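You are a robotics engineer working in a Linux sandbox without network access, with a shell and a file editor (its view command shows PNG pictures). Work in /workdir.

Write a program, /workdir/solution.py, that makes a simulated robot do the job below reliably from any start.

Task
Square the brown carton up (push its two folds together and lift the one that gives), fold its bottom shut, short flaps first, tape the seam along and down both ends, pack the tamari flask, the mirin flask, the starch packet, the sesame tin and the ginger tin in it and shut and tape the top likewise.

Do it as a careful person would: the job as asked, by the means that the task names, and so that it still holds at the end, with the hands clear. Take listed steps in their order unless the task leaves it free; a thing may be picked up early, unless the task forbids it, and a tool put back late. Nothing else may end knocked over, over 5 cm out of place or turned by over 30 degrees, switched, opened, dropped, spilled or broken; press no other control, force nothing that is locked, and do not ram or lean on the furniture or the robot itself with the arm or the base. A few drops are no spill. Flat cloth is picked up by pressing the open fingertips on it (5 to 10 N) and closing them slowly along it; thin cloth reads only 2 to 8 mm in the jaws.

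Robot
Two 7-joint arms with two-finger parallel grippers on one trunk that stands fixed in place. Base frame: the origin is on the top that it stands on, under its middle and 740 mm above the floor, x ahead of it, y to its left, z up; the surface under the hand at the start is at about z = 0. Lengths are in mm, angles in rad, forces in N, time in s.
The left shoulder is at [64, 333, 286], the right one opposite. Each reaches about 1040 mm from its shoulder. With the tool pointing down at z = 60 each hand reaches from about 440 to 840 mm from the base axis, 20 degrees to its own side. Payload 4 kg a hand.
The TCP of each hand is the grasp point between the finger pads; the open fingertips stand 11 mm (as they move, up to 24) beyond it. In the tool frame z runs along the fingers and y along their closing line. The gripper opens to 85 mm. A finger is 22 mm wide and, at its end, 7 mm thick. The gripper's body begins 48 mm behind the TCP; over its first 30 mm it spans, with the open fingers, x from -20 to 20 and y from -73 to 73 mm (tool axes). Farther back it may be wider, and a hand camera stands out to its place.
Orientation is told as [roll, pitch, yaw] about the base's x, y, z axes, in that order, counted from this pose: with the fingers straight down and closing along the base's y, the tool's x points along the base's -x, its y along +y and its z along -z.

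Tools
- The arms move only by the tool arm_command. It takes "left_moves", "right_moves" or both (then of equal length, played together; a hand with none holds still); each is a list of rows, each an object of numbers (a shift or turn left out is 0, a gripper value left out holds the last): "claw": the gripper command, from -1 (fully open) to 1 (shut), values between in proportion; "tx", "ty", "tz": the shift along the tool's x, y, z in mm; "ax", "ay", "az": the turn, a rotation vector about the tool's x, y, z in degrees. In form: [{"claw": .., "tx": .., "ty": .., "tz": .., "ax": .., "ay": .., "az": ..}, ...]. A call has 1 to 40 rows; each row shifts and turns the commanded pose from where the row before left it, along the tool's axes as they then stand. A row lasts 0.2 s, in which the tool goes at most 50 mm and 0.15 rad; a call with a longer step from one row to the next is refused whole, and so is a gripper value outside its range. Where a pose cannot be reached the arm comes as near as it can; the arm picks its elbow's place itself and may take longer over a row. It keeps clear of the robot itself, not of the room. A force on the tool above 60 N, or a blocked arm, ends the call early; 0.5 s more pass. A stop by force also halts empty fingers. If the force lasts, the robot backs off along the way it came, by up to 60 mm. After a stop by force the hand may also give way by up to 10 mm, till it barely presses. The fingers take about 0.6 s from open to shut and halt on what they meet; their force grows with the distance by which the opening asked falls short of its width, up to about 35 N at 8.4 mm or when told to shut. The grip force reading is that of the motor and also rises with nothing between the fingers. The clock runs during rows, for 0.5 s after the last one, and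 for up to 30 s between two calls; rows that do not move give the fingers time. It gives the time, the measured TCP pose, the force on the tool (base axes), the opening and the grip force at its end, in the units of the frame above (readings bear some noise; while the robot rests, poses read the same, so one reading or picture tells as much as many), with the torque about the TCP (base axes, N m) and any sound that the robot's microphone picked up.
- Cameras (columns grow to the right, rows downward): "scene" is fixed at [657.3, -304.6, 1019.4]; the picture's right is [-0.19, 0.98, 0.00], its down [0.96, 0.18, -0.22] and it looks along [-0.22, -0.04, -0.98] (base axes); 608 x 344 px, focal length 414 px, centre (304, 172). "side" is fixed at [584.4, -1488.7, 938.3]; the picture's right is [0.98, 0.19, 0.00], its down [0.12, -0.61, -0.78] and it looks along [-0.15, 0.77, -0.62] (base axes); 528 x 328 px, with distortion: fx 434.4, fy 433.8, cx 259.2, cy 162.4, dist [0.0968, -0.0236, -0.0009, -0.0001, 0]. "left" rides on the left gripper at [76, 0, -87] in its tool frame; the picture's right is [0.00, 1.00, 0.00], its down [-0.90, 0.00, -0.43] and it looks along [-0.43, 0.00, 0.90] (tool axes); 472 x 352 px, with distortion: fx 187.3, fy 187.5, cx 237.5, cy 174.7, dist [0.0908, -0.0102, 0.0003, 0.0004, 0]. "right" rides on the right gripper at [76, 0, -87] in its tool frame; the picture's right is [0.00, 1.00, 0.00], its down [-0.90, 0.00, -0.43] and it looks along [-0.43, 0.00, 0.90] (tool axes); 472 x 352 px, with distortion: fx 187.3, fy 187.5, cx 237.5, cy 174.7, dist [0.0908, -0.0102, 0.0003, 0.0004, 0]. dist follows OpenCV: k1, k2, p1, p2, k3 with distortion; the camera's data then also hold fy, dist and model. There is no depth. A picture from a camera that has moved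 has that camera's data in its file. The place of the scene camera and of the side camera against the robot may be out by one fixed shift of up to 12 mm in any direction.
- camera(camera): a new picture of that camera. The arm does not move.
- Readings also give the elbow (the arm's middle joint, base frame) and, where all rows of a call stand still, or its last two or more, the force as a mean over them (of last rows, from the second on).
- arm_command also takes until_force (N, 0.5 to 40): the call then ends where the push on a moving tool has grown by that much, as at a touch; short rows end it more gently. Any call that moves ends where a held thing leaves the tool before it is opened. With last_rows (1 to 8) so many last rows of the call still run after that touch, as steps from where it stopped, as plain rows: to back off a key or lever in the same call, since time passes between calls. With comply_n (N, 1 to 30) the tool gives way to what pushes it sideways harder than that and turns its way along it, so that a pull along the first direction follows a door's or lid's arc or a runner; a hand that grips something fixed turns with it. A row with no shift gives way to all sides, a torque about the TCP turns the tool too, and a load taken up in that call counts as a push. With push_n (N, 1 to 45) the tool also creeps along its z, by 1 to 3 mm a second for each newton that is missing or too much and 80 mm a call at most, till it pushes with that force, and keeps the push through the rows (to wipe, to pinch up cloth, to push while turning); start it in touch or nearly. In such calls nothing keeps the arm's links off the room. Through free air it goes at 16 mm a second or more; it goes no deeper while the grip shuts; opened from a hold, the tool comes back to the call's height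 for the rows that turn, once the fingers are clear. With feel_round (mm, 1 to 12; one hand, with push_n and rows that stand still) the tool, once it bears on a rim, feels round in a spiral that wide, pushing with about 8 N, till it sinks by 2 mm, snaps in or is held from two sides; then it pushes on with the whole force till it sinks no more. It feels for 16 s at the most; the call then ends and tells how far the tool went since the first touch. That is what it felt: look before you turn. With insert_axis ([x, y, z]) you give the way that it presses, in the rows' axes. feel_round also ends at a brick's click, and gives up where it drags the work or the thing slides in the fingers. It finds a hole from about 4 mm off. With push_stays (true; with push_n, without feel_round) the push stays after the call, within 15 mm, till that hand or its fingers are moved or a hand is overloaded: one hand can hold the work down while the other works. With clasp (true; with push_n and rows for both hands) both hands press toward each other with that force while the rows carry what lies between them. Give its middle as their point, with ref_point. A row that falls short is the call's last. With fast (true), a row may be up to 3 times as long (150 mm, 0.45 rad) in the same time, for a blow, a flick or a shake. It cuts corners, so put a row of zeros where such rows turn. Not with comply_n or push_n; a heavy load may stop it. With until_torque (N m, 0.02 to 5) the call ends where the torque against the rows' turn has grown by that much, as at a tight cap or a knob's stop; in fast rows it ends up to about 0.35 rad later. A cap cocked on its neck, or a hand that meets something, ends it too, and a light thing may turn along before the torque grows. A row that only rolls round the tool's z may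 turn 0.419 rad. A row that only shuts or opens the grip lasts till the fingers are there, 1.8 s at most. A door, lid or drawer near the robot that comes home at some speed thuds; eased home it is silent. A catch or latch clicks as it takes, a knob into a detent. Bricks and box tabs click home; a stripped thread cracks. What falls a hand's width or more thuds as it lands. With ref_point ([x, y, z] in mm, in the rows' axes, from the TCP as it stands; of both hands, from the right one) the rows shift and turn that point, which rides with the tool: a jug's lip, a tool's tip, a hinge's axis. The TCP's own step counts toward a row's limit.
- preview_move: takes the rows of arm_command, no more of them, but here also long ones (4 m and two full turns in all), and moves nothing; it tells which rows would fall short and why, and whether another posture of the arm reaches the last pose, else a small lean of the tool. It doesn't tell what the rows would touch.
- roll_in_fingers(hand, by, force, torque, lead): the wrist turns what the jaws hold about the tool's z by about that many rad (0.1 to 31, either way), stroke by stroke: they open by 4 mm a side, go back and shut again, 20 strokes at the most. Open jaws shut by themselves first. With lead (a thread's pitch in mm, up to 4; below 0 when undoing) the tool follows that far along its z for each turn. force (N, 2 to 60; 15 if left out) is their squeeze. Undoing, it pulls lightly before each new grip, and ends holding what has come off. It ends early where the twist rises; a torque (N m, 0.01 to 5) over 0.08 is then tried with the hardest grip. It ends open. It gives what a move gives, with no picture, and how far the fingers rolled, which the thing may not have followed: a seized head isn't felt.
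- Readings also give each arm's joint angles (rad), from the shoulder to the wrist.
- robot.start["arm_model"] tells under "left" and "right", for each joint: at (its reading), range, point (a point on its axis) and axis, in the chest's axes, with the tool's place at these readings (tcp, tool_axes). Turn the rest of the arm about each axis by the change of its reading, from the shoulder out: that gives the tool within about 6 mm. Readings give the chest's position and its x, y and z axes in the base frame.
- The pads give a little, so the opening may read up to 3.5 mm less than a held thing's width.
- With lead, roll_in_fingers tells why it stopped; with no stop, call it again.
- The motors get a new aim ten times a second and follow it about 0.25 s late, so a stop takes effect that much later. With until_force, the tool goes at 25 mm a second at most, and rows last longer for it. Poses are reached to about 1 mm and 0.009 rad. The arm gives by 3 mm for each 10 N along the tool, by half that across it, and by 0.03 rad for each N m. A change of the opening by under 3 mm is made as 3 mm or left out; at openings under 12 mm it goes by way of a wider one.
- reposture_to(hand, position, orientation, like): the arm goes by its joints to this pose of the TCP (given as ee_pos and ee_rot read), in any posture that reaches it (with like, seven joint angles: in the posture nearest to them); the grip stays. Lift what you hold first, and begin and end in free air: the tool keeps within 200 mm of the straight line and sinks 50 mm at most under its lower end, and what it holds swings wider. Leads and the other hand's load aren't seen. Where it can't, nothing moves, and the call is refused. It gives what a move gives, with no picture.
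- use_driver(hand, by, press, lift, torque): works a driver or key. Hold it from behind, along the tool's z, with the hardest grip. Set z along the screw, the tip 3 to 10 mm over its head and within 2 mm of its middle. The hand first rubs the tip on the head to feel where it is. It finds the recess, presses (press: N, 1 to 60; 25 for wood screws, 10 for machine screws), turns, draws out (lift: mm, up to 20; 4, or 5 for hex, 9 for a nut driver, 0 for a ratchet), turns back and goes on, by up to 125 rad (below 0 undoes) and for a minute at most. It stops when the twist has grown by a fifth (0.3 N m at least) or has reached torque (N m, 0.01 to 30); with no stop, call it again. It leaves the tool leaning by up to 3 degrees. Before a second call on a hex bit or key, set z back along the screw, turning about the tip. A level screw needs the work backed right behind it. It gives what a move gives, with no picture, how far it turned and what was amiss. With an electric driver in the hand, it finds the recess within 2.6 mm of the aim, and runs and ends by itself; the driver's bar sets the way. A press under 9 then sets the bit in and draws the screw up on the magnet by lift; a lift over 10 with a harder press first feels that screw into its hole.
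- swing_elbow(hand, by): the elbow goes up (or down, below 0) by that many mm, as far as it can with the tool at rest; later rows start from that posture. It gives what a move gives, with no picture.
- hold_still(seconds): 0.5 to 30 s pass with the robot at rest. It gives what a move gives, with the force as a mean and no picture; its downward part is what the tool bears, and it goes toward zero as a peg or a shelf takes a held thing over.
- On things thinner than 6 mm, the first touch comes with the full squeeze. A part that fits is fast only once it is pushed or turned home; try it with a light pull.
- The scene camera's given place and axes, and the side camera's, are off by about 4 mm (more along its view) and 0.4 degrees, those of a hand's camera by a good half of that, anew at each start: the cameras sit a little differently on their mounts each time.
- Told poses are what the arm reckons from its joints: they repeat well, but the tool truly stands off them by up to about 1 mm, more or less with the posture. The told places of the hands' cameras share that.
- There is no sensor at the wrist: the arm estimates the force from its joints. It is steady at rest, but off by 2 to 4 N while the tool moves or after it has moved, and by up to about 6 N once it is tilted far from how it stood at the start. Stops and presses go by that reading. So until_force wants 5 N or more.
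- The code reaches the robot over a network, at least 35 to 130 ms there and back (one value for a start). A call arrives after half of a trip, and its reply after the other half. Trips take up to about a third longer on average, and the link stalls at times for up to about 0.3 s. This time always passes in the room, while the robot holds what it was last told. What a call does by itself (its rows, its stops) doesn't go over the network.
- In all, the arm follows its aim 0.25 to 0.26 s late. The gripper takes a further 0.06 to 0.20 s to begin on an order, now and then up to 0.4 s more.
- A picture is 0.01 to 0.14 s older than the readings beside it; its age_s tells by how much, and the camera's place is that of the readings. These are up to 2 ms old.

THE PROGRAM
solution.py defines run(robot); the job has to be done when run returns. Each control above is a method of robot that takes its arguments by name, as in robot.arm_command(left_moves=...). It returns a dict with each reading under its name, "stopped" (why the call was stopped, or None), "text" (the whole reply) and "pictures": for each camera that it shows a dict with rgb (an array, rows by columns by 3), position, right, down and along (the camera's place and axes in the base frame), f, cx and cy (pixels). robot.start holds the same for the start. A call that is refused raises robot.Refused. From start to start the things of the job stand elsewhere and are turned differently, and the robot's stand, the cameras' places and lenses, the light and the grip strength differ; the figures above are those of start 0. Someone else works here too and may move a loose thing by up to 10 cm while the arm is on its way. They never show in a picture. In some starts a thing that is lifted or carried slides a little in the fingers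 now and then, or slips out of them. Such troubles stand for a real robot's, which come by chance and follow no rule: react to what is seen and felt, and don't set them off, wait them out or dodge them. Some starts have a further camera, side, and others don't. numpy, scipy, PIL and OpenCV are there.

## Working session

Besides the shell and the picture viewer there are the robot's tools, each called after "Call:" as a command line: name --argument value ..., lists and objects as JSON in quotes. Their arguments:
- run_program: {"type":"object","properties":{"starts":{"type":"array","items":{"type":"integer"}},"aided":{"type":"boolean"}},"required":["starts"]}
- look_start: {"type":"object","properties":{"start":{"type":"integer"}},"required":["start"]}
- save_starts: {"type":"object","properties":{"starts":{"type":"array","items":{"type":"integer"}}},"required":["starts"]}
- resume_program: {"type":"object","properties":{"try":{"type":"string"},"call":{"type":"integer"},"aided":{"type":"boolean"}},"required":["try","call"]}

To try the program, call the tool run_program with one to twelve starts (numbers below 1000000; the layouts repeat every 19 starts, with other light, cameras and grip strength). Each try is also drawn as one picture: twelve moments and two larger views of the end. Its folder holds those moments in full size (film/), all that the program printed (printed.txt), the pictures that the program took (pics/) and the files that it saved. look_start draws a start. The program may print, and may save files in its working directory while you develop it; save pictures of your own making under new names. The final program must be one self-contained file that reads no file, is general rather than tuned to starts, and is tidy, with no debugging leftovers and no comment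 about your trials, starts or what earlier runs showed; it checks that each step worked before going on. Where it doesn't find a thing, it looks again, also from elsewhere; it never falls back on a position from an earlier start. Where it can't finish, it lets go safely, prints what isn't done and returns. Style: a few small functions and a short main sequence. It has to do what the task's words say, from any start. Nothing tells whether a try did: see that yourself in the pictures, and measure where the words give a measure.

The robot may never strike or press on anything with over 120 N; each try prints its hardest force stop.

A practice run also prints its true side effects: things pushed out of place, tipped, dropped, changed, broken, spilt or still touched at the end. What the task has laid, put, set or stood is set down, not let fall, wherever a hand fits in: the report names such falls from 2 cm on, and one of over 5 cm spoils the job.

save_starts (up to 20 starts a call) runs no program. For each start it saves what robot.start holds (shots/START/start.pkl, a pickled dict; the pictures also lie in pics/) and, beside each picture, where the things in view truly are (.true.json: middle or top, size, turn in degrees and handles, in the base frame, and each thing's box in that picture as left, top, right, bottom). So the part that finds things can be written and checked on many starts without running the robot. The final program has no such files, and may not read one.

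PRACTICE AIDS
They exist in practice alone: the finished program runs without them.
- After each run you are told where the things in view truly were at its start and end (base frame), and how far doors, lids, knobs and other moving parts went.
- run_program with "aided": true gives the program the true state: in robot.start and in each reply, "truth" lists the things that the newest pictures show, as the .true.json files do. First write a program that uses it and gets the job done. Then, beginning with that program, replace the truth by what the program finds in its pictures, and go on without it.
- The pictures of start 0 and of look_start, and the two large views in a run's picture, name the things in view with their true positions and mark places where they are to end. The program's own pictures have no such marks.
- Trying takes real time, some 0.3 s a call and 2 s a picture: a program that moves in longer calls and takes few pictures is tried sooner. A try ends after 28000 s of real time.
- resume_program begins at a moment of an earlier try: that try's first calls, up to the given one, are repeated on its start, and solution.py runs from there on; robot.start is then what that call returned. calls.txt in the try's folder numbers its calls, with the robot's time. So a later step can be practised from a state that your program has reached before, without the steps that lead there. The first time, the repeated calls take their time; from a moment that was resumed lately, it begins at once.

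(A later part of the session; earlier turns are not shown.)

Call:
resume_program --try "033_start3" --call 41 --aided true

```text
start 3: the program ran to its end; ended at 100 s after 13 calls; force stops 0; side effects: none; picture: runs/035_start3/film.png
truly, at the start (base frame, mm): brown carton middle [422.0, -502.0, 2.0], turned -53.0 degrees; tamari flask middle [211.0, -491.0, 17.0], turned -105.0 degrees; brown carton inside top [389.0, -527.0, 74.0], turned -53.0 degrees; mirin flask middle [281.0, -375.0, 17.0], turned -45.0 degrees; starch packet middle [331.0, -287.0, 18.0], turned 30.0 degrees; sesame tin middle [398.0, -211.0, 19.0], turned -22.0 degrees; ginger tin middle [503.0, -323.0, 20.0], turned -163.0 degrees; brown carton left wall middle [404.0, -478.0, 8.0], turned to 2.0 degrees (shut 90.0, open 0.0); brown carton left bottom flap middle [340.0, -526.0, 8.0], turned to 0.0 degrees (shut 90.0, open 0.0); brown carton left top flap middle [468.0, -430.0, 8.0], turned to 0.0 degrees (shut 90.0, open 0.0); brown carton front bottom flap middle [355.0, -552.0, 2.0], turned to 0.0 degrees (shut 90.0, open 0.0); brown carton front top flap middle [490.0, -452.0, 2.0], turned to 0.0 degrees (shut 90.0, open 0.0); brown carton back wall middle [506.0, -614.0, 11.0], turned to 178.0 degrees (shut 90.0, open 0.0); brown carton back bottom flap middle [439.0, -664.0, 11.0], turned to 0.0 degrees (shut 90.0, open 0.0); brown carton back top flap middle [573.0, -564.0, 11.0], turned to 0.0 degrees (shut 90.0, open 0.0); brown carton right wall middle [524.0, -639.0, 4.0], turned to 2.0 degrees (shut 90.0, open 0.0)
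truly, at the end (base frame, mm): brown carton middle [214.0, -53.0, 119.0], turned -105.0 degrees; tamari flask middle [211.0, -491.0, 17.0], turned -105.0 degrees; brown carton inside top [283.0, -72.0, 161.0], turned -105.0 degrees; mirin flask middle [281.0, -375.0, 17.0], turned -45.0 degrees; starch packet middle [331.0, -287.0, 18.0], turned 30.0 degrees; sesame tin middle [398.0, -211.0, 19.0], turned -22.0 degrees; ginger tin middle [503.0, -323.0, 20.0], turned -163.0 degrees; brown carton left bottom flap middle [299.0, -8.0, 173.0], turned to 73.7 degrees (shut 90.0, open 0.0); brown carton right bottom flap middle [266.0, -140.0, 174.0], turned to 73.1 degrees (shut 90.0, open 0.0); brown carton front bottom flap middle [213.0, -53.0, 203.0], turned to -1.3 degrees (shut 90.0, open 0.0); brown carton back bottom flap middle [368.0, -99.0, 198.0], turned to -28.9 degrees (shut 90.0, open 0.0); brown carton left wall middle [309.0, 24.0, 119.0], turned to 88.1 degrees (shut 90.0, open 0.0); brown carton right wall middle [256.0, -172.0, 119.0], turned to 88.1 degrees (shut 90.0, open 0.0); brown carton back wall middle [351.0, -95.0, 119.0], turned to 91.9 degrees (shut 90.0, open 0.0); brown carton left top flap middle [309.0, 24.0, 39.0], turned to 0.0 degrees (shut 90.0, open 0.0); brown carton right top flap middle [256.0, -172.0, 39.0], turned to 0.2 degrees (shut 90.0, open 0.0)
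truly, parts that move: brown carton left wall turns from 90 (shut) to 0 (open) degrees: 2 at the start, 2 to 134.2 on the way, 88.1 at the end; brown carton left bottom flap turns from 90 (shut) to 0 (open) degrees: 0 at the start, 0 to 132.9 on the way, 73.7 at the end; brown carton left top flap turns from 90 (shut) to 0 (open) degrees: 0 at the start, 0 to 0 on the way, 0 at the end; brown carton front bottom flap turns from 90 (shut) to 0 (open) degrees: 0 at the start, -2.2 to 0 on the way, -1.3 at the end; brown carton front top flap turns from 90 (shut) to 0 (open) degrees: 0 at the start, 0 to 0.3 on the way, 0.3 at the end; brown carton back wall turns from 90 (shut) to 0 (open) degrees: 178 at the start, 45.8 to 178 on the way, 91.9 at the end; brown carton back bottom flap turns from 90 (shut) to 0 (open) degrees: 0 at the start, -31.3 to 0 on the way, -28.9 at the end; brown carton back top flap turns from 90 (shut) to 0 (open) degrees: 0 at the start, 0 to 0 on the way, 0 at the end
[90] ready: L p[129.7  -0.6 284.1] e0.8/0.2 F[-0.1 -1.3  0. ] w0.0 R p[-130.2    0.2  283.6] e0.4/0.3 F[ 0.3 -1.  -0.3] w0.0
   carton [  0.5  68.8 119. ] [200.0, 96.0, 4.0] yaw -105.0 tilt 90  bbf=-28 bw=90 fbf=-1 lbf=0 ltf=0 lw=90 rbf=0 rtf=0 rw=90
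[93] flat: L p[ 61.8  -0.9 192.9] e1.7/0.3 F[ 1.6 -2.   2.2] w0.0 R p[-54.8  -8.3 193. ] e1.0/0.5 F[-2.8  0.3  5.5] w0.0
   carton [  3.4  69.5 119. ] [200.0, 96.0, 4.0] yaw -105.0 tilt 90  bbf=-28 bw=92 fbf=-1 lbf=88 ltf=0 lw=88 rbf=85 rtf=0 rw=88
[97] deep: L p[ 59.4  -0.6 150.9] e0.9/0.2 F[-2.5 -1.   1.6] w0.0 R p[-51.1  -8.1 153. ] e2.7/0.3 F[ 1.3 -0.2  4.8] w0.0
   carton [  3.6  68.6 119. ] [200.0, 96.0, 4.0] yaw -105.0 tilt 90  bbf=-31 bw=92 fbf=-1 lbf=133 ltf=0 lw=88 rbf=132 rtf=0 rw=88
[100] short: L p[ 61.7   0.1 291.8] e0.4/0.2 F[-1.2 -1.6 -0.3] w0.0 R p[-54.   -8.  292.5] e1.2/0.3 F[-1.2 -1.8  0.9] w0.0
   carton [  3.6  68.6 119. ] [200.0, 96.0, 4.0] yaw -105.0 tilt 90  bbf=-29 bw=92 fbf=-1 lbf=74 ltf=0 lw=88 rbf=73 rtf=0 rw=88
```

```bash
cd /workdir; ls; cat lib.py; cat solution.py
```

```text
__pycache__
dry.py
lib.py
mont.py
pics
plan.py
runs
shots
solution.py
start0
steps.py
t1.py
t2.py
util.py
v
"""development helpers"""
import numpy as np, cv2, time, pickle, os
from scipy.spatial.transform import Rotation as Rot
np.set_printoptions(precision=1,suppress=True,linewidth=200)
R0=np.diag([-1.,1,-1]); X,Y,Z=np.eye(3)
HANDS=('left','right')
def unit(v): v=np.asarray(v,float); return v/np.linalg.norm(v)
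def pose(p,R=np.eye(3)):
    T=np.eye(4); T[:3,:3]=R; T[:3,3]=p; return T
def shift(*p): return pose(np.ravel(p))
def turn(axis,deg,about=(0,0,0)):
    R=Rot.from_rotvec(unit(axis)*np.radians(deg)).as_matrix(); a=np.asarray(about,float)
    return pose(a-R@a,R)
def aim(p,z,x=None,y=None):
    z=unit(z)
    if x is None: x=np.cross(y,z)
    x=unit(np.asarray(x,float)-z*np.dot(x,z))
    return pose(p,np.column_stack([x,np.cross(z,x),z]))
inv=np.linalg.inv
def at(T,p): return np.asarray(p,float)@T[:3,:3].T+T[:3,3]
def blend(A,B,s):
    rv=Rot.from_matrix(A[:3,:3].T@B[:3,:3]).as_rotvec()
    return pose(A[:3,3]+s*(B[:3,3]-A[:3,3]),A[:3,:3]@Rot.from_rotvec(rv*s).as_matrix())
def gap(A,B): return np.linalg.norm(A[:3,3]-B[:3,3]), Rot.from_matrix(A[:3,:3].T@B[:3,:3]).magnitude()
def claw_for(w): return float(np.clip(1-2*w/85,-1,1))
TABLE=turn(Z,-45)

class Arm:
    def __init__(s,m,chest=(0,0,286)):
        s.q0=np.array(m['at']); s.rng=np.array(m['range']); s.pt=np.array(m['point'])+chest; s.ax=np.array([unit(a) for a in m['axis']])
        s.T0=aim(np.array(m['tcp'])+chest,m['tool_axes'][2],m['tool_axes'][0])
        s.K=[np.array([[0,-a[2],a[1]],[a[2],0,-a[0]],[-a[1],a[0],0]]) for a in s.ax]
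    def fk(s,q):
        R=np.eye(3); t=np.zeros(3); P=[];A=[]
        for i in range(7):
            P.append(R@s.pt[i]+t); A.append(R@s.ax[i]); d=q[i]-s.q0[i]; K=s.K[i]
            Ri=np.eye(3)+np.sin(d)*K+(1-np.cos(d))*K@K
            t=t+R@(s.pt[i]-Ri@s.pt[i]); R=R@Ri
        return pose(t,R)@s.T0,np.array(P),np.array(A)
    def ik(s,T,q,n=60,rest=None):
        q=np.array(q,float)
        for _ in range(n):
            F,P,A=s.fk(q)
            e=np.r_[(T[:3,3]-F[:3,3])/300,Rot.from_matrix(T[:3,:3]@F[:3,:3].T).as_rotvec()]
            if np.abs(e).max()<1e-3: return q,True
            J=np.vstack([np.cross(A,F[:3,3]-P).T/300,A.T])
            free=np.ones(7)
            for k in range(2):
                Jw=J*free
                d=Jw.T@np.linalg.solve(Jw@Jw.T+1e-3*np.eye(6),e)
                d*=min(1,.4/np.abs(d).max())
                hit=((q+d<s.rng[:,0]+.03)&(d<0))|((q+d>s.rng[:,1]-.03)&(d>0))
                if not hit.any(): break
                free=free*~hit
            q=np.clip(q+d,s.rng[:,0]+.03,s.rng[:,1]-.03)
        return q,False

class Bot:
    def __init__(s,robot):
        s.robot=robot; s.r=robot.start; s.truth={}; s.note(robot.start)
        s.cmd={h:s.tool(h) for h in HANDS}; s.real=type(robot).__name__!='Fake'
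        if s.real: s.save('start')
        m=robot.start.get('arm_model') or pickle.load(open('/workdir/shots/0/start.pkl','rb'))['arm_model']
        s.arm={h:Arm(m[h]) for h in HANDS}
    def save(s,n): pickle.dump({k:v for k,v in s.r.items() if k!='pictures'},open(n+'.state','wb'))
    def note(s,r):
        for t in r.get('truth',[]): s.truth[t['name']]=t
        s.fresh={t['name'] for t in r.get('truth',[])}
    def tool(s,h): return pose(s.r[h+'_ee_pos'],Rot.from_euler('xyz',s.r[h+'_ee_rot']).as_matrix()@R0)
    def q(s,h): return np.array(s.r[h+'_joint angles'])
    def force(s,h): return np.array(s.r[h+'_force'])
    def width(s,h): return s.r[h+'_gripper_width']
    def show(s,tag,hands=HANDS,F=np.eye(4)):
        o=f"[{s.r['t']:.0f}] {tag}:"
        for h in hands:
            d,a=gap(s.tool(h),s.cmd[h])
            o+=f" {h[0].upper()} p{at(inv(F),s.tool(h)[:3,3])} e{d:.1f}/{np.degrees(a):.1f} F{s.force(h)@F[:3,:3]} w{s.width(h):.1f}"
        extra=[l for l in s.r['text'].split('\n') if not l.startswith(('t:','left_','right_','chest','left joints','right joints'))]
        print(o,*[e[:130] for e in extra if 'so far' not in e])
    def move(s,left=None,right=None,step=45,ang=.14,claw=None,wait=0,**kw):
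        """left/right: pose or list of poses, played together"""
        paths={h:(p if isinstance(p,list) else [p]) for h,p in zip(HANDS,(left,right)) if p is not None}
        n=max(len(p) for p in paths.values())
        for p in paths.values(): p+= [p[-1]]*(n-len(p))
        seq={h:[s.cmd[h]] for h in paths}
        for i in range(n):
            k=1
            for h in paths:
                d,a=gap(seq[h][-1],paths[h][i]); k=max(k,int(np.ceil(d/step)),int(np.ceil(a/ang)))
            for h in paths:
                A=seq[h][-1]; seq[h]+=[blend(A,paths[h][i],(j+1)/k) for j in range(k)]
        for h in seq: seq[h]+=[seq[h][-1]]*wait
        N=len(seq[h])-1
        for a in range(0,N,40):
            b=min(N,a+40); args={}
            for h in seq:
                rows=[]
                for A,B in zip(seq[h][a:b],seq[h][a+1:b+1]):
                    D=inv(A)@B; v=np.r_[D[:3,3],np.degrees(Rot.from_matrix(D[:3,:3]).as_rotvec())]
                    rows.append(dict(zip(('tx','ty','tz','ax','ay','az'),map(float,v))))
                if claw and h in claw: rows[0]['claw']=claw_for(claw[h])
                args[h+'_moves']=rows
            q0={h:s.q(h) for h in seq}; s.r=s.robot.arm_command(**args,**kw); s.note(s.r)
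            if s.real:
                with open('paths.log','ab') as f: pickle.dump([(h,q0[h],seq[h][a:b+1],s.q(h)) for h in seq],f)
            for h in seq: s.cmd[h]=seq[h][b]
            if s.r['stopped'] or any(k in kw for k in ('push_n','comply_n')):
                for h in seq: s.cmd[h]=s.tool(h)
            if s.r['stopped'] and 'blocked' in s.r['stopped']: s.show('BLOCKED'); raise RuntimeError('blocked')
            if s.r['stopped']: return False
            if 'out of reach' in s.r['text']:
                for h in seq: s.cmd[h]=s.tool(h)
                s.show('SHORT'); print([s.q(h).round(2).tolist() for h in seq]); raise RuntimeError('short')
        return True
    def go(s,h,T,w=None,**kw): return s.move(**{h:T},claw=None if w is None else {h:w},**kw)
    def grip(s,h,w): return s.go(h,s.cmd[h],w)
    def repose(s,h,T,like=None):
        kw={} if like is None else {'like':[float(a) for a in like]}
        s.r=s.robot.reposture_to(hand=h,position=[float(a) for a in T[:3,3]],orientation=[float(a) for a in Rot.from_matrix(T[:3,:3]@R0).as_euler('xyz')],**kw)
        s.cmd[h]=T if not s.r['stopped'] else s.tool(h)
    def pic(s,c,name=None):
        r=s.robot.camera(camera=c); s.note(r); p=r['pictures'][c]
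        if name: cv2.imwrite(name+'.png',p['rgb'][:,:,::-1]); pickle.dump(p,open(name+'.pkl','wb'))
        return p
    def carton(s,F=np.eye(4)):
        c=s.truth.get('brown carton',{}); 
        print('   carton',at(inv(F),c.get('centre',[0,0,0])),c.get('size'),'yaw',c.get('yaw'),'tilt',c.get('tilt'),'' if 'brown carton' in s.fresh else 'STALE',
              ' '.join(''.join(w[0] for w in n.split()[2:])+'=%.0f'%t['now'] for n,t in sorted(s.truth.items()) if 'now' in t and 'carton' in n and n in s.fresh))
    def posture(s,h,T,q7=None):
        """elbow-up posture for a pose, by IK from a few seeds"""
        A=s.arm[h]; d=T[:3,3]-300*T[:3,2]-A.pt[1]; head=np.arctan2(d[1],d[0])
        best=None
        for q5 in (0,1.5,-1.5):
          for q6 in (1.2,-1.):
            for k in ((-2,0,2) if q7 is None else (q7,)):
                q,ok=A.ik(T,[head*(1 if h=='right' else -1),.6,0,1.4,q5,q6,k])
                c=abs(q[2])*2+abs(q[4])*.5+abs(q[6])*.2
                if ok and (best is None or c<best[0]): best=(c,q)
        return None if best is None else best[1]
    def to(s,h,T,q7=None):
        q=s.posture(h,T,q7); s.repose(h,T,q); s.show('repose',[h]); print('    want',None if q is None else q.round(2).tolist(),'got',s.q(h).round(2).tolist())
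CAM=pose([76,0,-87],np.array([[0,1,0],[-.902,0,-.431],[-.431,0,.902]]).T)
def look(eye,target,down):
    """tool pose that puts the hand camera at eye, looking at target, picture's down near 'down'"""
    return aim(eye,np.array(target,float)-eye,y=down)@inv(CAM)
def tip(w): return 24-57*(1-np.sqrt(1-((w/2-5)/57)**2))
def flat_frame(b):
    c=b.truth['brown carton inside']
    return pose([*c['top'][:2],0])@turn(Z,c['yaw'])@shift(70,42,0)
ROLLER=np.array([142.,-50.5,0])
def gun_at(F,x,z,alpha):
    """gun pose: roller centre at (x,0,z) of F, nose toward F's +x, handle raised by alpha"""
    return F@shift(x,0,z)@turn(Y,alpha)@aim([0,0,0],-Y,x=X)@shift(-ROLLER)
def gun_hand(x,z,a): return shift(x,-17,z)@turn(Y,-a)@aim([0,0,0],-Z,x=X)
def gun_in_hand(b,h='right'):
    if not b.real: return gun_hand(-55,0,43)
    b.pic(h); t=b.truth['red tape gun']; c,k=at(inv(b.tool(h)),[t['centre'],t['handles'][0]])
    d=c-k; a=np.degrees(np.arctan2(d[2],d[0])); H=gun_hand(0,0,a); e=-at(H,c)
    print('in hand',e,'angle %.1f'%a,'d',d); return gun_hand(e[0],e[2],a)
def true_frame(b):
    """front wall's middle; x toward the right wall, y toward the top flaps, z inward"""
    t=b.truth; y=-unit(t['brown carton left wall']['axis'] if 'brown carton left wall' in b.fresh else t['brown carton back wall']['axis'])
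    for n,s in (('front top',1),('front bottom',-1),('back bottom',1),('back top',-1)):
        if f'brown carton {n} flap' in b.fresh: x=s*unit(t[f'brown carton {n} flap']['axis']); break
    return aim(t['brown carton']['centre'],np.cross(x,y),x=x)
def panels(K,th):
    """frames of the four walls (middle of the board; y toward the top flaps, z inward) of a tube with middle K"""
    d=70*np.array([np.cos(np.radians(th)),0,np.sin(np.radians(th))])
    return {n:K@shift(p)@turn(Y,-a)@shift(0,0,-2) for n,p,a in (('front',-d,0),('right',100*X,th),('back',d,180),('left',-100*X,180+th))}
def flap(W,ang,long=True,end=-1):
    """frame on a flap's hinge: y along the flap, z inward"""
    return W@turn(Z,0 if end>0 else 180)@shift(0,48 if long else 44,0)@turn(X,ang)
import sys; sys.path.insert(0,'/workdir')
from steps import *
def run(robot):
    b=Bot(robot); b.cmd={L:front(OPEN,135),R:back(OPEN,135)} if b.real else b.cmd
    overbent(b); short_flaps(b,WORK,165)
```

```bash
cd /workdir; cat steps.py; cat plan.py; cat dry.py; tail -5 runs/035_start3/calls.txt
```

```text
from plan import *
L,R=HANDS
def upright(F): return F@shift(0,0,121)@turn(Z,180)@turn(X,-90)
OPEN=TABLE@shift(230,225,0)@turn(Z,105)
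WORK=TABLE@shift(250,145,0)@turn(Z,120)
def st(b,tag,F=WORK,cam='side'): b.show(tag,F=F); b.pic(cam,tag); b.carton(F)
def raise_flap(b):
    C=flat_frame(b)
    def straddle(a,w,press): return C@shift(60,-40,13-press)@turn(X,-a)@aim([0,-w/2,tip(w)],-Z,x=X)
    T=straddle(-5,85,0)
    goto(b,R,shift(0,0,100)@T); b.go(R,[shift(0,0,5)@T,straddle(-5,85,6)],step=20)
    b.go(R,straddle(-5,78,6),74,wait=2)
    for a,w in ((25,72),(45,70),(62,66)): b.go(R,[blend(b.cmd[R],straddle(a,w+4,6),.5),straddle(a,w+4,6)],w,ang=.07)
    b.go(R,straddle(62,85,0),85,wait=3)
    b.go(R,[b.cmd[R]@shift(0,0,-40),shift(0,0,100)@b.cmd[R]@shift(0,0,-40)]); b.pic('side')
back=lambda F,th: pinch(flap(panels(upright(F),th)['back'],-28),0,55)
front=lambda F,th,a=-3: pinch(flap(panels(upright(F),th)['front'],a),-70,55)
def carry(b):
    K=flat_frame(b)@shift(0,0,6.5)
    G=pinch(flap(panels(K,2)['back'],-30),0,55)
    glide(b,R,shift(0,0,60)@G@shift(0,0,-60)); b.go(R,G@shift(0,0,-60),24); b.go(R,G,step=15); b.grip(R,0)
    hold(R,FLAT,inv(K)@G); b.go(R,shift(0,0,250)@G)
    glide(b,L,TABLE@aim([80,240,400],-Z,x=Y))
    V=lambda u,v,y: TABLE@shift(u,v,310)@turn(Z,y)@aim([0,0,0],-Z,x=X)
    b.go(R,[V(680,-120,-10),V(490,20,-35),V(330,150,-65),shift(0,0,60)@back(OPEN,2)]); b.go(R,back(OPEN,2),step=20); hold(R,None)
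def square(b):
    b.grip(L,20); glide(b,L,shift(0,0,60)@front(OPEN,2,0),20); b.go(L,front(OPEN,2,0),step=15); b.grip(L,0)
    ts=np.linspace(2,135,20); b.move([front(OPEN,t) for t in ts],[back(OPEN,t) for t in ts],step=10,wait=10)
    overbent(b)
def overbent(b):
    ts=np.linspace(135,90,8); b.move([front(OPEN,t) for t in ts],[back(OPEN,t) for t in ts],step=10)
    Fs=[shift(0,0,4*np.sin(s*np.pi))@blend(OPEN,WORK,s) for s in np.linspace(0,1,6)]
    b.move([front(F,90) for F in Fs],[back(F,90) for F in Fs],step=10)
    b.move(b.cmd[L],b.cmd[R],claw={L:20,R:20},wait=2); b.move(b.cmd[L]@shift(0,0,-70),b.cmd[R]@shift(0,0,-70),step=20)
def poke(F,x,y,z,spin,lx=0,ly=0,w=0):
    """fingertips at x,y,z; wrist leaning toward +x and +y by lx, ly"""
    return F@aim([x,y,z],[-np.tan(np.radians(lx)),-np.tan(np.radians(ly)),-1],x=[np.cos(np.radians(spin)),np.sin(np.radians(spin)),0])@shift(0,0,-tip(w))
def short_flaps(b,F,z0):
    path=((-28,95,0),(-28,52,0),(10,50,.3),(35,32,.7),(50,5,1),(52,-36,1))
    Lp=[poke(F,102-i,0,z0+z,0,25*k) for i,z,k in path]; Rp=[poke(F,i-102,0,z0+z,180,-8*k,-20*k) for i,z,k in path]
    b.move(shift(0,0,10)@b.cmd[L],shift(0,0,10)@b.cmd[R],claw={L:0,R:0})
    b.move(Lp[0],Rp[0]); st(b,'ready')
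    b.move(Lp[1:5],Rp[1:5],step=12,wait=2); st(b,'flat')
    b.move(Lp[5],Rp[5],step=8,wait=10); st(b,'deep')
    b.move([Lp[4],shift(0,0,100)@Lp[4]],[Rp[4],shift(0,0,100)@Rp[4]],step=20); st(b,'short')
"""offline kinematics, clearances, a fake robot and a viewer"""
from lib import *
MODEL=pickle.load(open('/workdir/shots/0/start.pkl','rb'))['arm_model']
ARM={h:Arm(MODEL[h]) for h in HANDS}
SH={'left':np.array([60,330,286.]),'right':np.array([60,-330,286.])}
def wrap(a): return (a+np.pi)%(2*np.pi)-np.pi
def Rz(a): c,s=np.cos(a),np.sin(a); return np.array([[c,-s,0],[s,c,0],[0,0,1]])
def Ry(a): c,s=np.cos(a),np.sin(a); return np.array([[c,0,s],[0,1,0],[-s,0,c]])
def srs(h,T,swivel=0,flip=1):
    """closed form of the ideal arm"""
    W=T[:3,3]-309.5*T[:3,2]-SH[h]; d=np.linalg.norm(W)
    if not 240<d<734: return None
    n=W/d; up=unit(Z-n*n[2]); side=np.cross(n,up); a=(421**2-314.4**2+d*d)/(2*d)
    E=a*n+np.sqrt(421**2-a*a)*(up*np.cos(swivel)+side*np.sin(swivel))
    q1=np.arctan2(E[1],E[0]); q2=np.arccos(E[2]/421)
    if E[:2]@W[:2]<0: q1=wrap(q1+np.pi); q2=-q2
    R=Rz(q1)@Ry(q2); f=R.T@(W-E); q3=np.arctan2(f[1],f[0]); q4=np.arccos(f[2]/314.4)
    M=(R@Rz(q3)@Ry(q4)).T@T[:3,:3]@np.diag([-1,-1,1.])
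    q6=flip*np.arccos(np.clip(M[2,2],-1,1)); q5=np.arctan2(flip*M[1,2],flip*M[0,2]); q7=np.arctan2(flip*M[2,1],-flip*M[2,0])
    g=1 if h=='left' else -1
    return np.array([-g*q1,q2,g*q3,q4,g*q5,q6,g*q7])
def jmargin(h,q):
    r=ARM[h].rng; return np.minimum(q-r[:,0],r[:,1]-q).min()
def seg(a,b,r,n): return [(*(a+(b-a)*s),r) for s in np.linspace(0,1,n)]
def hand_balls(w):
    t=tip(w); o=[]
    for s in (-1,1):
        for x in (-6,6):
            o+=[(x,s*(w/2+3.5),z,4.5) for z in (t-4,t-12,t-20)]+[(x,s*(w/2+8),t-32,8)]
        o+=[(0,s*(w/2+12),t-48,14),(0,s*(w*.3+32),-62,17),(0,s*(w*.15+38),-80,17)]
    o+=[(0,0,-68,21),(0,0,-100,38),(0,0,-135,38),(76,0,-97,24),(50,0,-115,14),(-52,0,-118,24),(55,-25,-175,20),(55,25,-175,20)]
    return np.array(o,float)
GUN=np.array([(x,-17,0,16) for x in range(-140,-30,20)]+[(38+28*np.cos(a),10+28*np.sin(a),z,25) for a in np.arange(8)*np.pi/4 for z in (-5,5)]+[(x,y,z,12) for x,y in ((142,-50.5),(122,-35),(105,-25)) for z in (-17,0,17)],float)
HELD={'left':None,'right':None}
def hold(h,B,H=None): HELD[h]=None if B is None else np.c_[at(inv(H),B[:,:3]),B[:,3]]
def balls(h,q,w=0):
    T,P,A=ARM[h].fk(q); H=hand_balls(w)
    if HELD[h] is not None: H=np.vstack([H,HELD[h]])
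    L=seg(P[1],P[3],50,9)+seg(P[3],P[5],46,7)[1:]+seg(P[5],at(T,[0,0,-160]),42,4)
    L+=[(*(P[k]+s*30*A[k]),42) for k in (3,) for s in (-1,1)]+[(*(P[5]+s*25*A[5]),36) for s in (-1,1)]
    return np.array(L),np.c_[at(T,H[:,:3]),H[:,3]]
def tab(P): return at(inv(TABLE),P)
def boxdist(P,lo,hi):
    d=np.maximum(np.maximum(lo-P,P-hi),-1e9); return np.linalg.norm(np.maximum(d,0),axis=-1)+np.minimum(d.max(-1),0)
FIXED={'wall':([-900,425,-100],[2000,900,2000]),'leaflet':([440,200,0],[1100,430,140]),'leaflet2':([440,260,0],[1100,430,270]),'cups':([-150,110,0],[60,230,110]),'goods':([370,-230,0],[750,170,42])}
MAST=np.array(seg(np.array([0,0,30.]),np.array([0,0,130.]),60,3)+seg(np.array([0,0,130.]),np.array([-100,0,800.]),30,14))
COL={h:np.array(seg(SH[h]*[1,1,0],SH[h],48,6)) for h in HANDS}
def bb(A,B): return (np.linalg.norm(A[:,None,:3]-B[None,:,:3],axis=2)-A[:,None,3]-B[None,:,3]).min()
def clear(h,q,w=0,extra=None):
    L,H=balls(h,q,w); A=np.vstack([L,H]) if extra is None else np.vstack([L,H,extra]); P=tab(A[:,:3]); o={}
    for n,(lo,hi) in FIXED.items(): o[n]=(boxdist(P,np.array(lo),np.array(hi))-A[:,3]).min()
    big=(A[:,3]>13)&(P[:,1]>-270-A[:,3])
    o['table']=(A[big,2]-A[big,3]).min()
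    o['mast']=bb(A,MAST); o['col']=bb(A[9:],COL[h]); o['self']=bb(A[len(L):],L[:8]); o['ocol']=bb(A,COL['left' if h=='right' else 'right'])
    return o
def best(h,T,w=0,q0=None,sw=np.radians([0,15,-15,30,-30,50,-50,70,-70]),skip=(),flips=(1,-1)):
    out=[]
    for s in sw:
        for f in flips:
            q=srs(h,T,s,f)
            if q is None: return None
            m=jmargin(h,q)
            if m<.05: continue
            c=min(v for k,v in clear(h,q,w).items() if k not in skip)
            if q0 is not None: c=min([c]+[v+10 for a in (.25,.5,.75) for k,v in clear(h,q0+(q-q0)*a,w).items() if k not in skip])
            out.append((abs(s)*.5+max(0,.4-m)*3+max(0,50-c)/25+(0 if q0 is None else np.abs(q-q0).sum()*.05),q,m,c))
    return min(out,key=lambda a:a[0]) if out else None
def view(b,h,eye,target):
    """put the hand camera at eye, any roll"""
    o=[]
    for r in range(0,360,30):
        T=aim(eye,np.array(target,float)-eye,y=[.01,.02,-1])@turn(Z,r)@inv(CAM); k=best(h,T,85,b.q(h))
        if k and k[3]>10: o.append((k[0],r,T,k[1]))
    for c,r,T,q in sorted(o)[:4]:
        try: b.repose(h,T,q); return True
        except b.robot.Refused as e: print('view refused',q.round(2).tolist())
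    print('no view'); return False
def goto(b,h,T,w=0):
    k=best(h,T,w,b.q(h),skip=('goods',))
    if k is None: raise RuntimeError('no posture')
    b.repose(h,T,k[1])
    if np.abs(b.q(h)-k[1]).max()>.3 or k[3]<10: print('   goto',h,'want',k[1].round(2).tolist(),'got',b.q(h).round(2).tolist(),'clear %.0f'%k[3])
class Refused(Exception): pass
class Fake:
    Refused=Refused
    def __init__(s,state):
        s.q={h:np.array(state[h+'_joint angles']) for h in HANDS}; s.w={h:state[h+'_gripper_width'] for h in HANDS}; s.t=0; s.n=0
        s.T={h:ARM[h].fk(s.q[h])[0] for h in HANDS}; s.start=dict(s.reply(),arm_model=MODEL,truth=state.get('truth',[]),pictures=state.get('pictures',{})); s.log=[]; s.worst={}
    def reply(s,text=''):
        r={'t':s.t,'stopped':None,'text':text,'pictures':{}}
        for h in HANDS:
            T=s.T[h]; r.update({h+'_ee_pos':T[:3,3],h+'_ee_rot':Rot.from_matrix(T[:3,:3]@R0).as_euler('xyz'),h+'_force':[0,0,0],h+'_wrist_torque':[0,0,0],h+'_gripper_width':s.w[h],h+'_joint angles':s.q[h]})
        return r
    def check(s,hands):
        for h in hands:
            c=clear(h,s.q[h],s.w[h]); c['joint']=jmargin(h,s.q[h])*100
            c['arms']=bb(*[np.vstack(balls(k,s.q[k],s.w[k])) for k in HANDS])
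            for k,v in c.items():
                if v<s.worst.get((h,k),(25,))[0]: s.worst[h,k]=(v,s.q[h].round(2).tolist())
    def report(s):
        if s.worst: print('   !',s.n,'; '.join(f'{h[0]}.{k} {v[0]:.0f}'+(f' {v[1]}' if k=='joint' else '') for (h,k),v in s.worst.items()))
        s.worst={}; s.n+=1; s.log.append((dict(s.q),dict(s.w)))
    def arm_command(s,left_moves=None,right_moves=None,**kw):
        M={h:m for h,m in zip(HANDS,(left_moves,right_moves)) if m}; text=''
        for i in range(len(list(M.values())[0])):
            for h in M:
                r=M[h][i]; g=lambda *k:[r.get(a,0) for a in k]
                s.T[h]=s.T[h]@pose(g('tx','ty','tz'),Rot.from_rotvec(g('ax','ay','az'),degrees=True).as_matrix())
                if 'claw' in r: s.w[h]=(1-r['claw'])*42.5
                s.q[h],ok=follow(h,s.T[h],s.q[h])
                if not ok: text='out of reach'
            s.check(M); s.t+=.2
        s.t+=.5; s.report(); return s.reply(text)
    def reposture_to(s,hand,position,orientation,like=None):
        T=pose(position,Rot.from_euler('xyz',orientation).as_matrix()@R0); q,ok=ARM[hand].ik(T,s.q[hand] if like is None else like)
        if not ok: raise Refused('no')
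        q0=s.q[hand]
        for a in np.linspace(0,1,12): s.q[hand]=q0+(q-q0)*a; s.check([hand])
        s.T[hand]=T; s.t+=4; s.report(); return s.reply()
    def camera(s,camera): return dict(s.reply(),pictures={camera:{'rgb':np.zeros((4,4,3),np.uint8)}})
def draw(q,w,boxes=(),size=520,span=1100,centre=(300,150,250)):
    """top, front and right views in the table frame"""
    S=[(b,(90,90,90)) for b in np.vstack([MAST,*COL.values()])]
    for h,c in zip(HANDS,((255,160,120),(120,160,255))):
        L,H=balls(h,q[h],w[h]); S+=[(b,c) for b in L]+[(b,tuple(k*.6 for k in c)) for b in H]
    out=[]; k=size/span
    for e1,e2 in ((X,Y),(X,Z),(Y,Z)):
        im=np.full((size,size,3),255,np.uint8); px=lambda P:(int(size/2+k*(P-centre)@e1),int(size/2-k*(P-centre)@e2))
        for b,c in sorted(S,key=lambda a:tab(a[0][:3])@np.cross(e1,e2)):
            cv2.circle(im,px(tab(b[:3])),int(b[3]*k),c,-1); cv2.circle(im,px(tab(b[:3])),int(b[3]*k),(60,60,60),1)
        for T,lo,hi in [(TABLE,*v) for v in FIXED.values()]+[(TABLE,(-900,-250,-20),(2000,425,0))]+list(boxes):
            C=tab(at(T,[[(lo,hi)[i>>a&1][a] for a in range(3)] for i in range(8)]))
            for i in range(8):
                for a in range(3):
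                    if not i>>a&1: cv2.line(im,px(C[i]),px(C[i|1<<a]),(0,140,0),1)
        out.append(im)
    return np.hstack(out)
def glide(b,h,T,w=0,q=None):
    """follow the tool path of a straight joint move"""
    if q is None:
        k=best(h,T,w,b.q(h),skip=('goods',),flips=(np.sign(b.q(h)[5]),))
        if k is None: raise RuntimeError('no posture')
        q=k[1]
    q,ok=ARM[h].ik(T,q); q0=b.q(h); n=int(np.abs(q-q0).max()/.07)+1
    b.go(h,[ARM[h].fk(q0+(q-q0)*(i+1)/n)[0] for i in range(n-1)]+[T])
    if np.abs(b.q(h)-q).max()>.3: print('   glide',h,'want',q.round(2).tolist(),'got',b.q(h).round(2).tolist())
def pinch(Fl,x,d,lean=0,cam=1): return Fl@shift(x,d,0)@turn(Z,lean)@aim([0,0,0],-Y,x=cam*X)
FLAT=np.array([(x,y,0,8) for x in (-165,-85,0,85,165) for y in (-115,-40,40,115)],float)

def follow(h,T,q,gain=0):
    """stand-in for the robot's own choice of elbow"""
    F,P,A=ARM[h].fk(q); n=np.linalg.svd(np.vstack([np.cross(A,F[:3,3]-P).T/300,A.T]))[2][-1]
    e=ARM[h].fk(q+.01*n)[1][3]-P[3]
    return ARM[h].ik(T,q+n*np.clip(gain*e[2]/2,-.05,.05),20)
import sys,runpy,os
from plan import *
from util import start,truth
# usage: dry.py start | state.pkl
a=sys.argv[1]; st=dict(start(int(a)),truth=list(truth(int(a)).values())) if a.isdigit() else pickle.load(open(a,'rb'))
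f=Fake(st); os.makedirs('/tmp/dry',exist_ok=True); os.chdir('/tmp/dry')
Bot.pic=lambda *a,**k:None; Bot.carton=lambda *a,**k:None; Bot.show=lambda s,tag,*a,**k:print(tag,end=' ')
try: runpy.run_path('/workdir/solution.py')['run'](f)
except Exception as e:
    import traceback; print('ERR',repr(e),[(l.name,l.lineno) for l in traceback.extract_tb(e.__traceback__)[1:] if 'solution' in l.filename])
finally: pickle.dump(f.log,open('/tmp/dry/log.pkl','wb')); print('t',f.t)
50 93.4 s camera
51 97.2 s arm_command
52 97.3 s camera
53 99.7 s arm_command
54 99.7 s camera
```

```bash
cd /workdir; ls runs/035_start3 runs/035_start3/film; cat runs/035_start3/printed.txt; cat util.py mont.py; cat t1.py
```

```text
runs/035_start3:
calls.txt
deep.pkl
deep.png
film
film.png
flat.pkl
flat.png
paths.log
pics
printed.txt
ready.pkl
ready.png
short.pkl
short.png
solution.py
start.state

runs/035_start3/film:
00_74s.png
01_74s.png
02_80s.png
03_80s.png
04_85s.png
05_85s.png
06_93s.png
07_93s.png
08_100s.png
09_100s.png
10_100s.png
11_100s.png
[90] ready: L p[129.7  -0.6 284.1] e0.8/0.2 F[-0.1 -1.3  0. ] w0.0 R p[-130.2    0.2  283.6] e0.4/0.3 F[ 0.3 -1.  -0.3] w0.0
   carton [  0.5  68.8 119. ] [200.0, 96.0, 4.0] yaw -105.0 tilt 90  bbf=-28 bw=90 fbf=-1 lbf=0 ltf=0 lw=90 rbf=0 rtf=0 rw=90
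[93] flat: L p[ 61.8  -0.9 192.9] e1.7/0.3 F[ 1.6 -2.   2.2] w0.0 R p[-54.8  -8.3 193. ] e1.0/0.5 F[-2.8  0.3  5.5] w0.0
   carton [  3.4  69.5 119. ] [200.0, 96.0, 4.0] yaw -105.0 tilt 90  bbf=-28 bw=92 fbf=-1 lbf=88 ltf=0 lw=88 rbf=85 rtf=0 rw=88
[97] deep: L p[ 59.4  -0.6 150.9] e0.9/0.2 F[-2.5 -1.   1.6] w0.0 R p[-51.1  -8.1 153. ] e2.7/0.3 F[ 1.3 -0.2  4.8] w0.0
   carton [  3.6  68.6 119. ] [200.0, 96.0, 4.0] yaw -105.0 tilt 90  bbf=-31 bw=92 fbf=-1 lbf=133 ltf=0 lw=88 rbf=132 rtf=0 rw=88
[100] short: L p[ 61.7   0.1 291.8] e0.4/0.2 F[-1.2 -1.6 -0.3] w0.0 R p[-54.   -8.  292.5] e1.2/0.3 F[-1.2 -1.8  0.9] w0.0
   carton [  3.6  68.6 119. ] [200.0, 96.0, 4.0] yaw -105.0 tilt 90  bbf=-29 bw=92 fbf=-1 lbf=74 ltf=0 lw=88 rbf=73 rtf=0 rw=88
import pickle, json, cv2, numpy as np
def start(s): return pickle.load(open(f'/workdir/shots/{s}/start.pkl','rb'))
def truth(s):
    T={}
    for c in ('scene','side','left','right'):
        try:
            for t in json.load(open(f'/workdir/shots/{s}/pics/000_{c}.true.json'))['things']: T[t['name']]=t
        except FileNotFoundError: pass
    return T
def project(p,P):
    P=np.asarray(P,float)-np.asarray(p['position'])
    z=P@np.asarray(p['along']); z=np.where(z<1,np.nan,z)
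    x=P@np.asarray(p['right'])/z; y=P@np.asarray(p['down'])/z
    if 'dist' in p:
        k1,k2,p1,p2,k3=p['dist']; r=x*x+y*y
        bad=r>4
        g=1+k1*r+k2*r*r+k3*r**3
        x,y=x*g+2*p1*x*y+p2*(r+2*x*x), y*g+p1*(r+2*y*y)+2*p2*x*y
        x=np.where(bad,np.nan,x)
    return np.stack([p['f']*x+p['cx'],p.get('fy',p['f'])*y+p['cy']],-1)
def ortho(p,x0,x1,y0,y1,z=0,res=2):
    xs=np.arange(x1,x0,-res); ys=np.arange(y1,y0,-res)
    X,Y=np.meshgrid(xs,ys,indexing='ij')
    uv=np.nan_to_num(project(p,np.stack([X,Y,np.full_like(X,z)],-1)),nan=-10).astype(np.float32)
    return cv2.remap(p['rgb'],uv[...,0],uv[...,1],cv2.INTER_CUBIC)
def loadpic(path):
    p=json.load(open(path.replace('.png','.json'))); p['rgb']=cv2.imread(path)[:,:,::-1].copy(); return p
def rect(p,T,x0,x1,y0,y1,res=1,z=0):
    """plane z of frame T, x to the right, y up"""
    xs=np.arange(x0,x1,res); ys=np.arange(y1,y0,-res)
    Xg,Yg=np.meshgrid(xs,ys)
    P=np.stack([Xg,Yg,np.full_like(Xg,z,dtype=float)],-1)@T[:3,:3].T+T[:3,3]
    uv=np.nan_to_num(project(p,P),nan=-10).astype(np.float32)
    return cv2.remap(p['rgb'],uv[...,0],uv[...,1],cv2.INTER_CUBIC)[:,:,::-1].copy()
def grid(im,x0,x1,y0,y1,res,step=20):
    o=im.copy()
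    for x in np.arange(np.ceil(x0/step)*step,x1,step):
        c=int(round((x-x0)/res)); cv2.line(o,(c,0),(c,im.shape[0]),(0,255,0),1)
    for y in np.arange(np.ceil(y0/step)*step,y1,step):
        r=int(round((y1-y)/res)); cv2.line(o,(0,r),(im.shape[1],r),(0,255,0),1)
    im=cv2.addWeighted(im,.7,o,.3,0)
    for x in np.arange(np.ceil(x0/step)*step,x1,step): cv2.putText(im,'%d'%x,(int((x-x0)/res),10),0,.35,(255,0,0),1)
    for y in np.arange(np.ceil(y0/step)*step,y1,step): cv2.putText(im,'%d'%y,(0,int((y1-y)/res)),0,.35,(255,0,0),1)
    return im
def pk(path): return pickle.load(open(path,'rb'))
import sys, cv2, numpy as np
# usage: mont.py out scale cols files...
out,k,cols=sys.argv[1],float(sys.argv[2]),int(sys.argv[3])
ims=[]
for f in sys.argv[4:]:
    box=None
    if ':' in f: f,b=f.split(':'); box=list(map(int,b.split(',')))
    im=cv2.imread(f)
    if box: im=im[box[1]:box[3],box[0]:box[2]]
    im=cv2.resize(im,None,fx=k,fy=k,interpolation=cv2.INTER_CUBIC if k>=1 else cv2.INTER_AREA)
    cv2.putText(im,f.split('/')[-1][:-4],(3,14),0,.5,(0,255,0),1); ims.append(im)
H=max(i.shape[0] for i in ims); W=max(i.shape[1] for i in ims)
ims=[cv2.copyMakeBorder(i,0,H-i.shape[0],0,W-i.shape[1],0) for i in ims]
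while len(ims)%cols: ims.append(np.zeros_like(ims[0]))
cv2.imwrite(out,np.vstack([np.hstack(ims[i:i+cols]) for i in range(0,len(ims),cols)]))
from plan import *
import itertools,sys
H=gun_hand(-55,-3.5,39); FIXED.pop('goods')
def score(h,T,s,w):
    q=srs(h,T,s)
    if q is None: return -99,None,'reach'
    c=clear(h,q,w); c.pop('table'); c['joint']=jmargin(h,q)*200; k=min(c,key=c.get); return c[k],q,k
G,O=sys.argv[1:3]; hold(G,GUN,H); a0,a1,a2=map(float,sys.argv[3:6])
out=[]
for yaw,u,v in itertools.product(range(0,360,15),(180,230,280,320),(80,130,180,230,280)):
    F=TABLE@shift(u,v,0)@turn(Z,yaw); res=[]
    for sw in np.radians((-45,-25,0,25,45)):
        m=(999,''); A=[]
        for top in (172,104):
            for x,z,a in ((125,top-55,a0),(116,top+12,a0),(20,top+12,a0-10),(-104,top+12,a1),(-116,top-55,a1),(-120,top-60,a2)):
                c,q,k=score(G,gun_at(F,x,z,a)@H,sw,22); m=min(m,(c,k))
                if m[0]<15: break
                if x>0: A.append((top,np.vstack(balls(G,q,22))))
        if m[0]<15: continue
        for psi,lean,cam,sl in itertools.product((-60,-30,0,30,60),(0,20,35,50),(-1,1),np.radians((-25,0,25))):
            n=m
            for top in (172,104):
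                T=F@shift(-60,0,top)@turn(Z,psi)@turn(Y,-lean)@aim([0,0,20],-Z,x=cam*X); c,q,k=score(O,T,sl,50); n=min(n,(c,'o'+k))
                if n[0]<0: break
                Lb=np.vstack(balls(O,q,50)); n=min([n]+[(bb(Lb,a),'arms') for t,a in A if t==top])
            res.append((round(n[0]-abs(sw)*10-abs(sl)*10),n[1],round(m[0]),m[1],'sw',round(np.degrees(sw)),'psi',psi,'lean',lean,cam,round(np.degrees(sl))))
    if res: out.append((max(res),yaw,u,v))
for o in sorted(out,reverse=True)[:10]: print(o)
```

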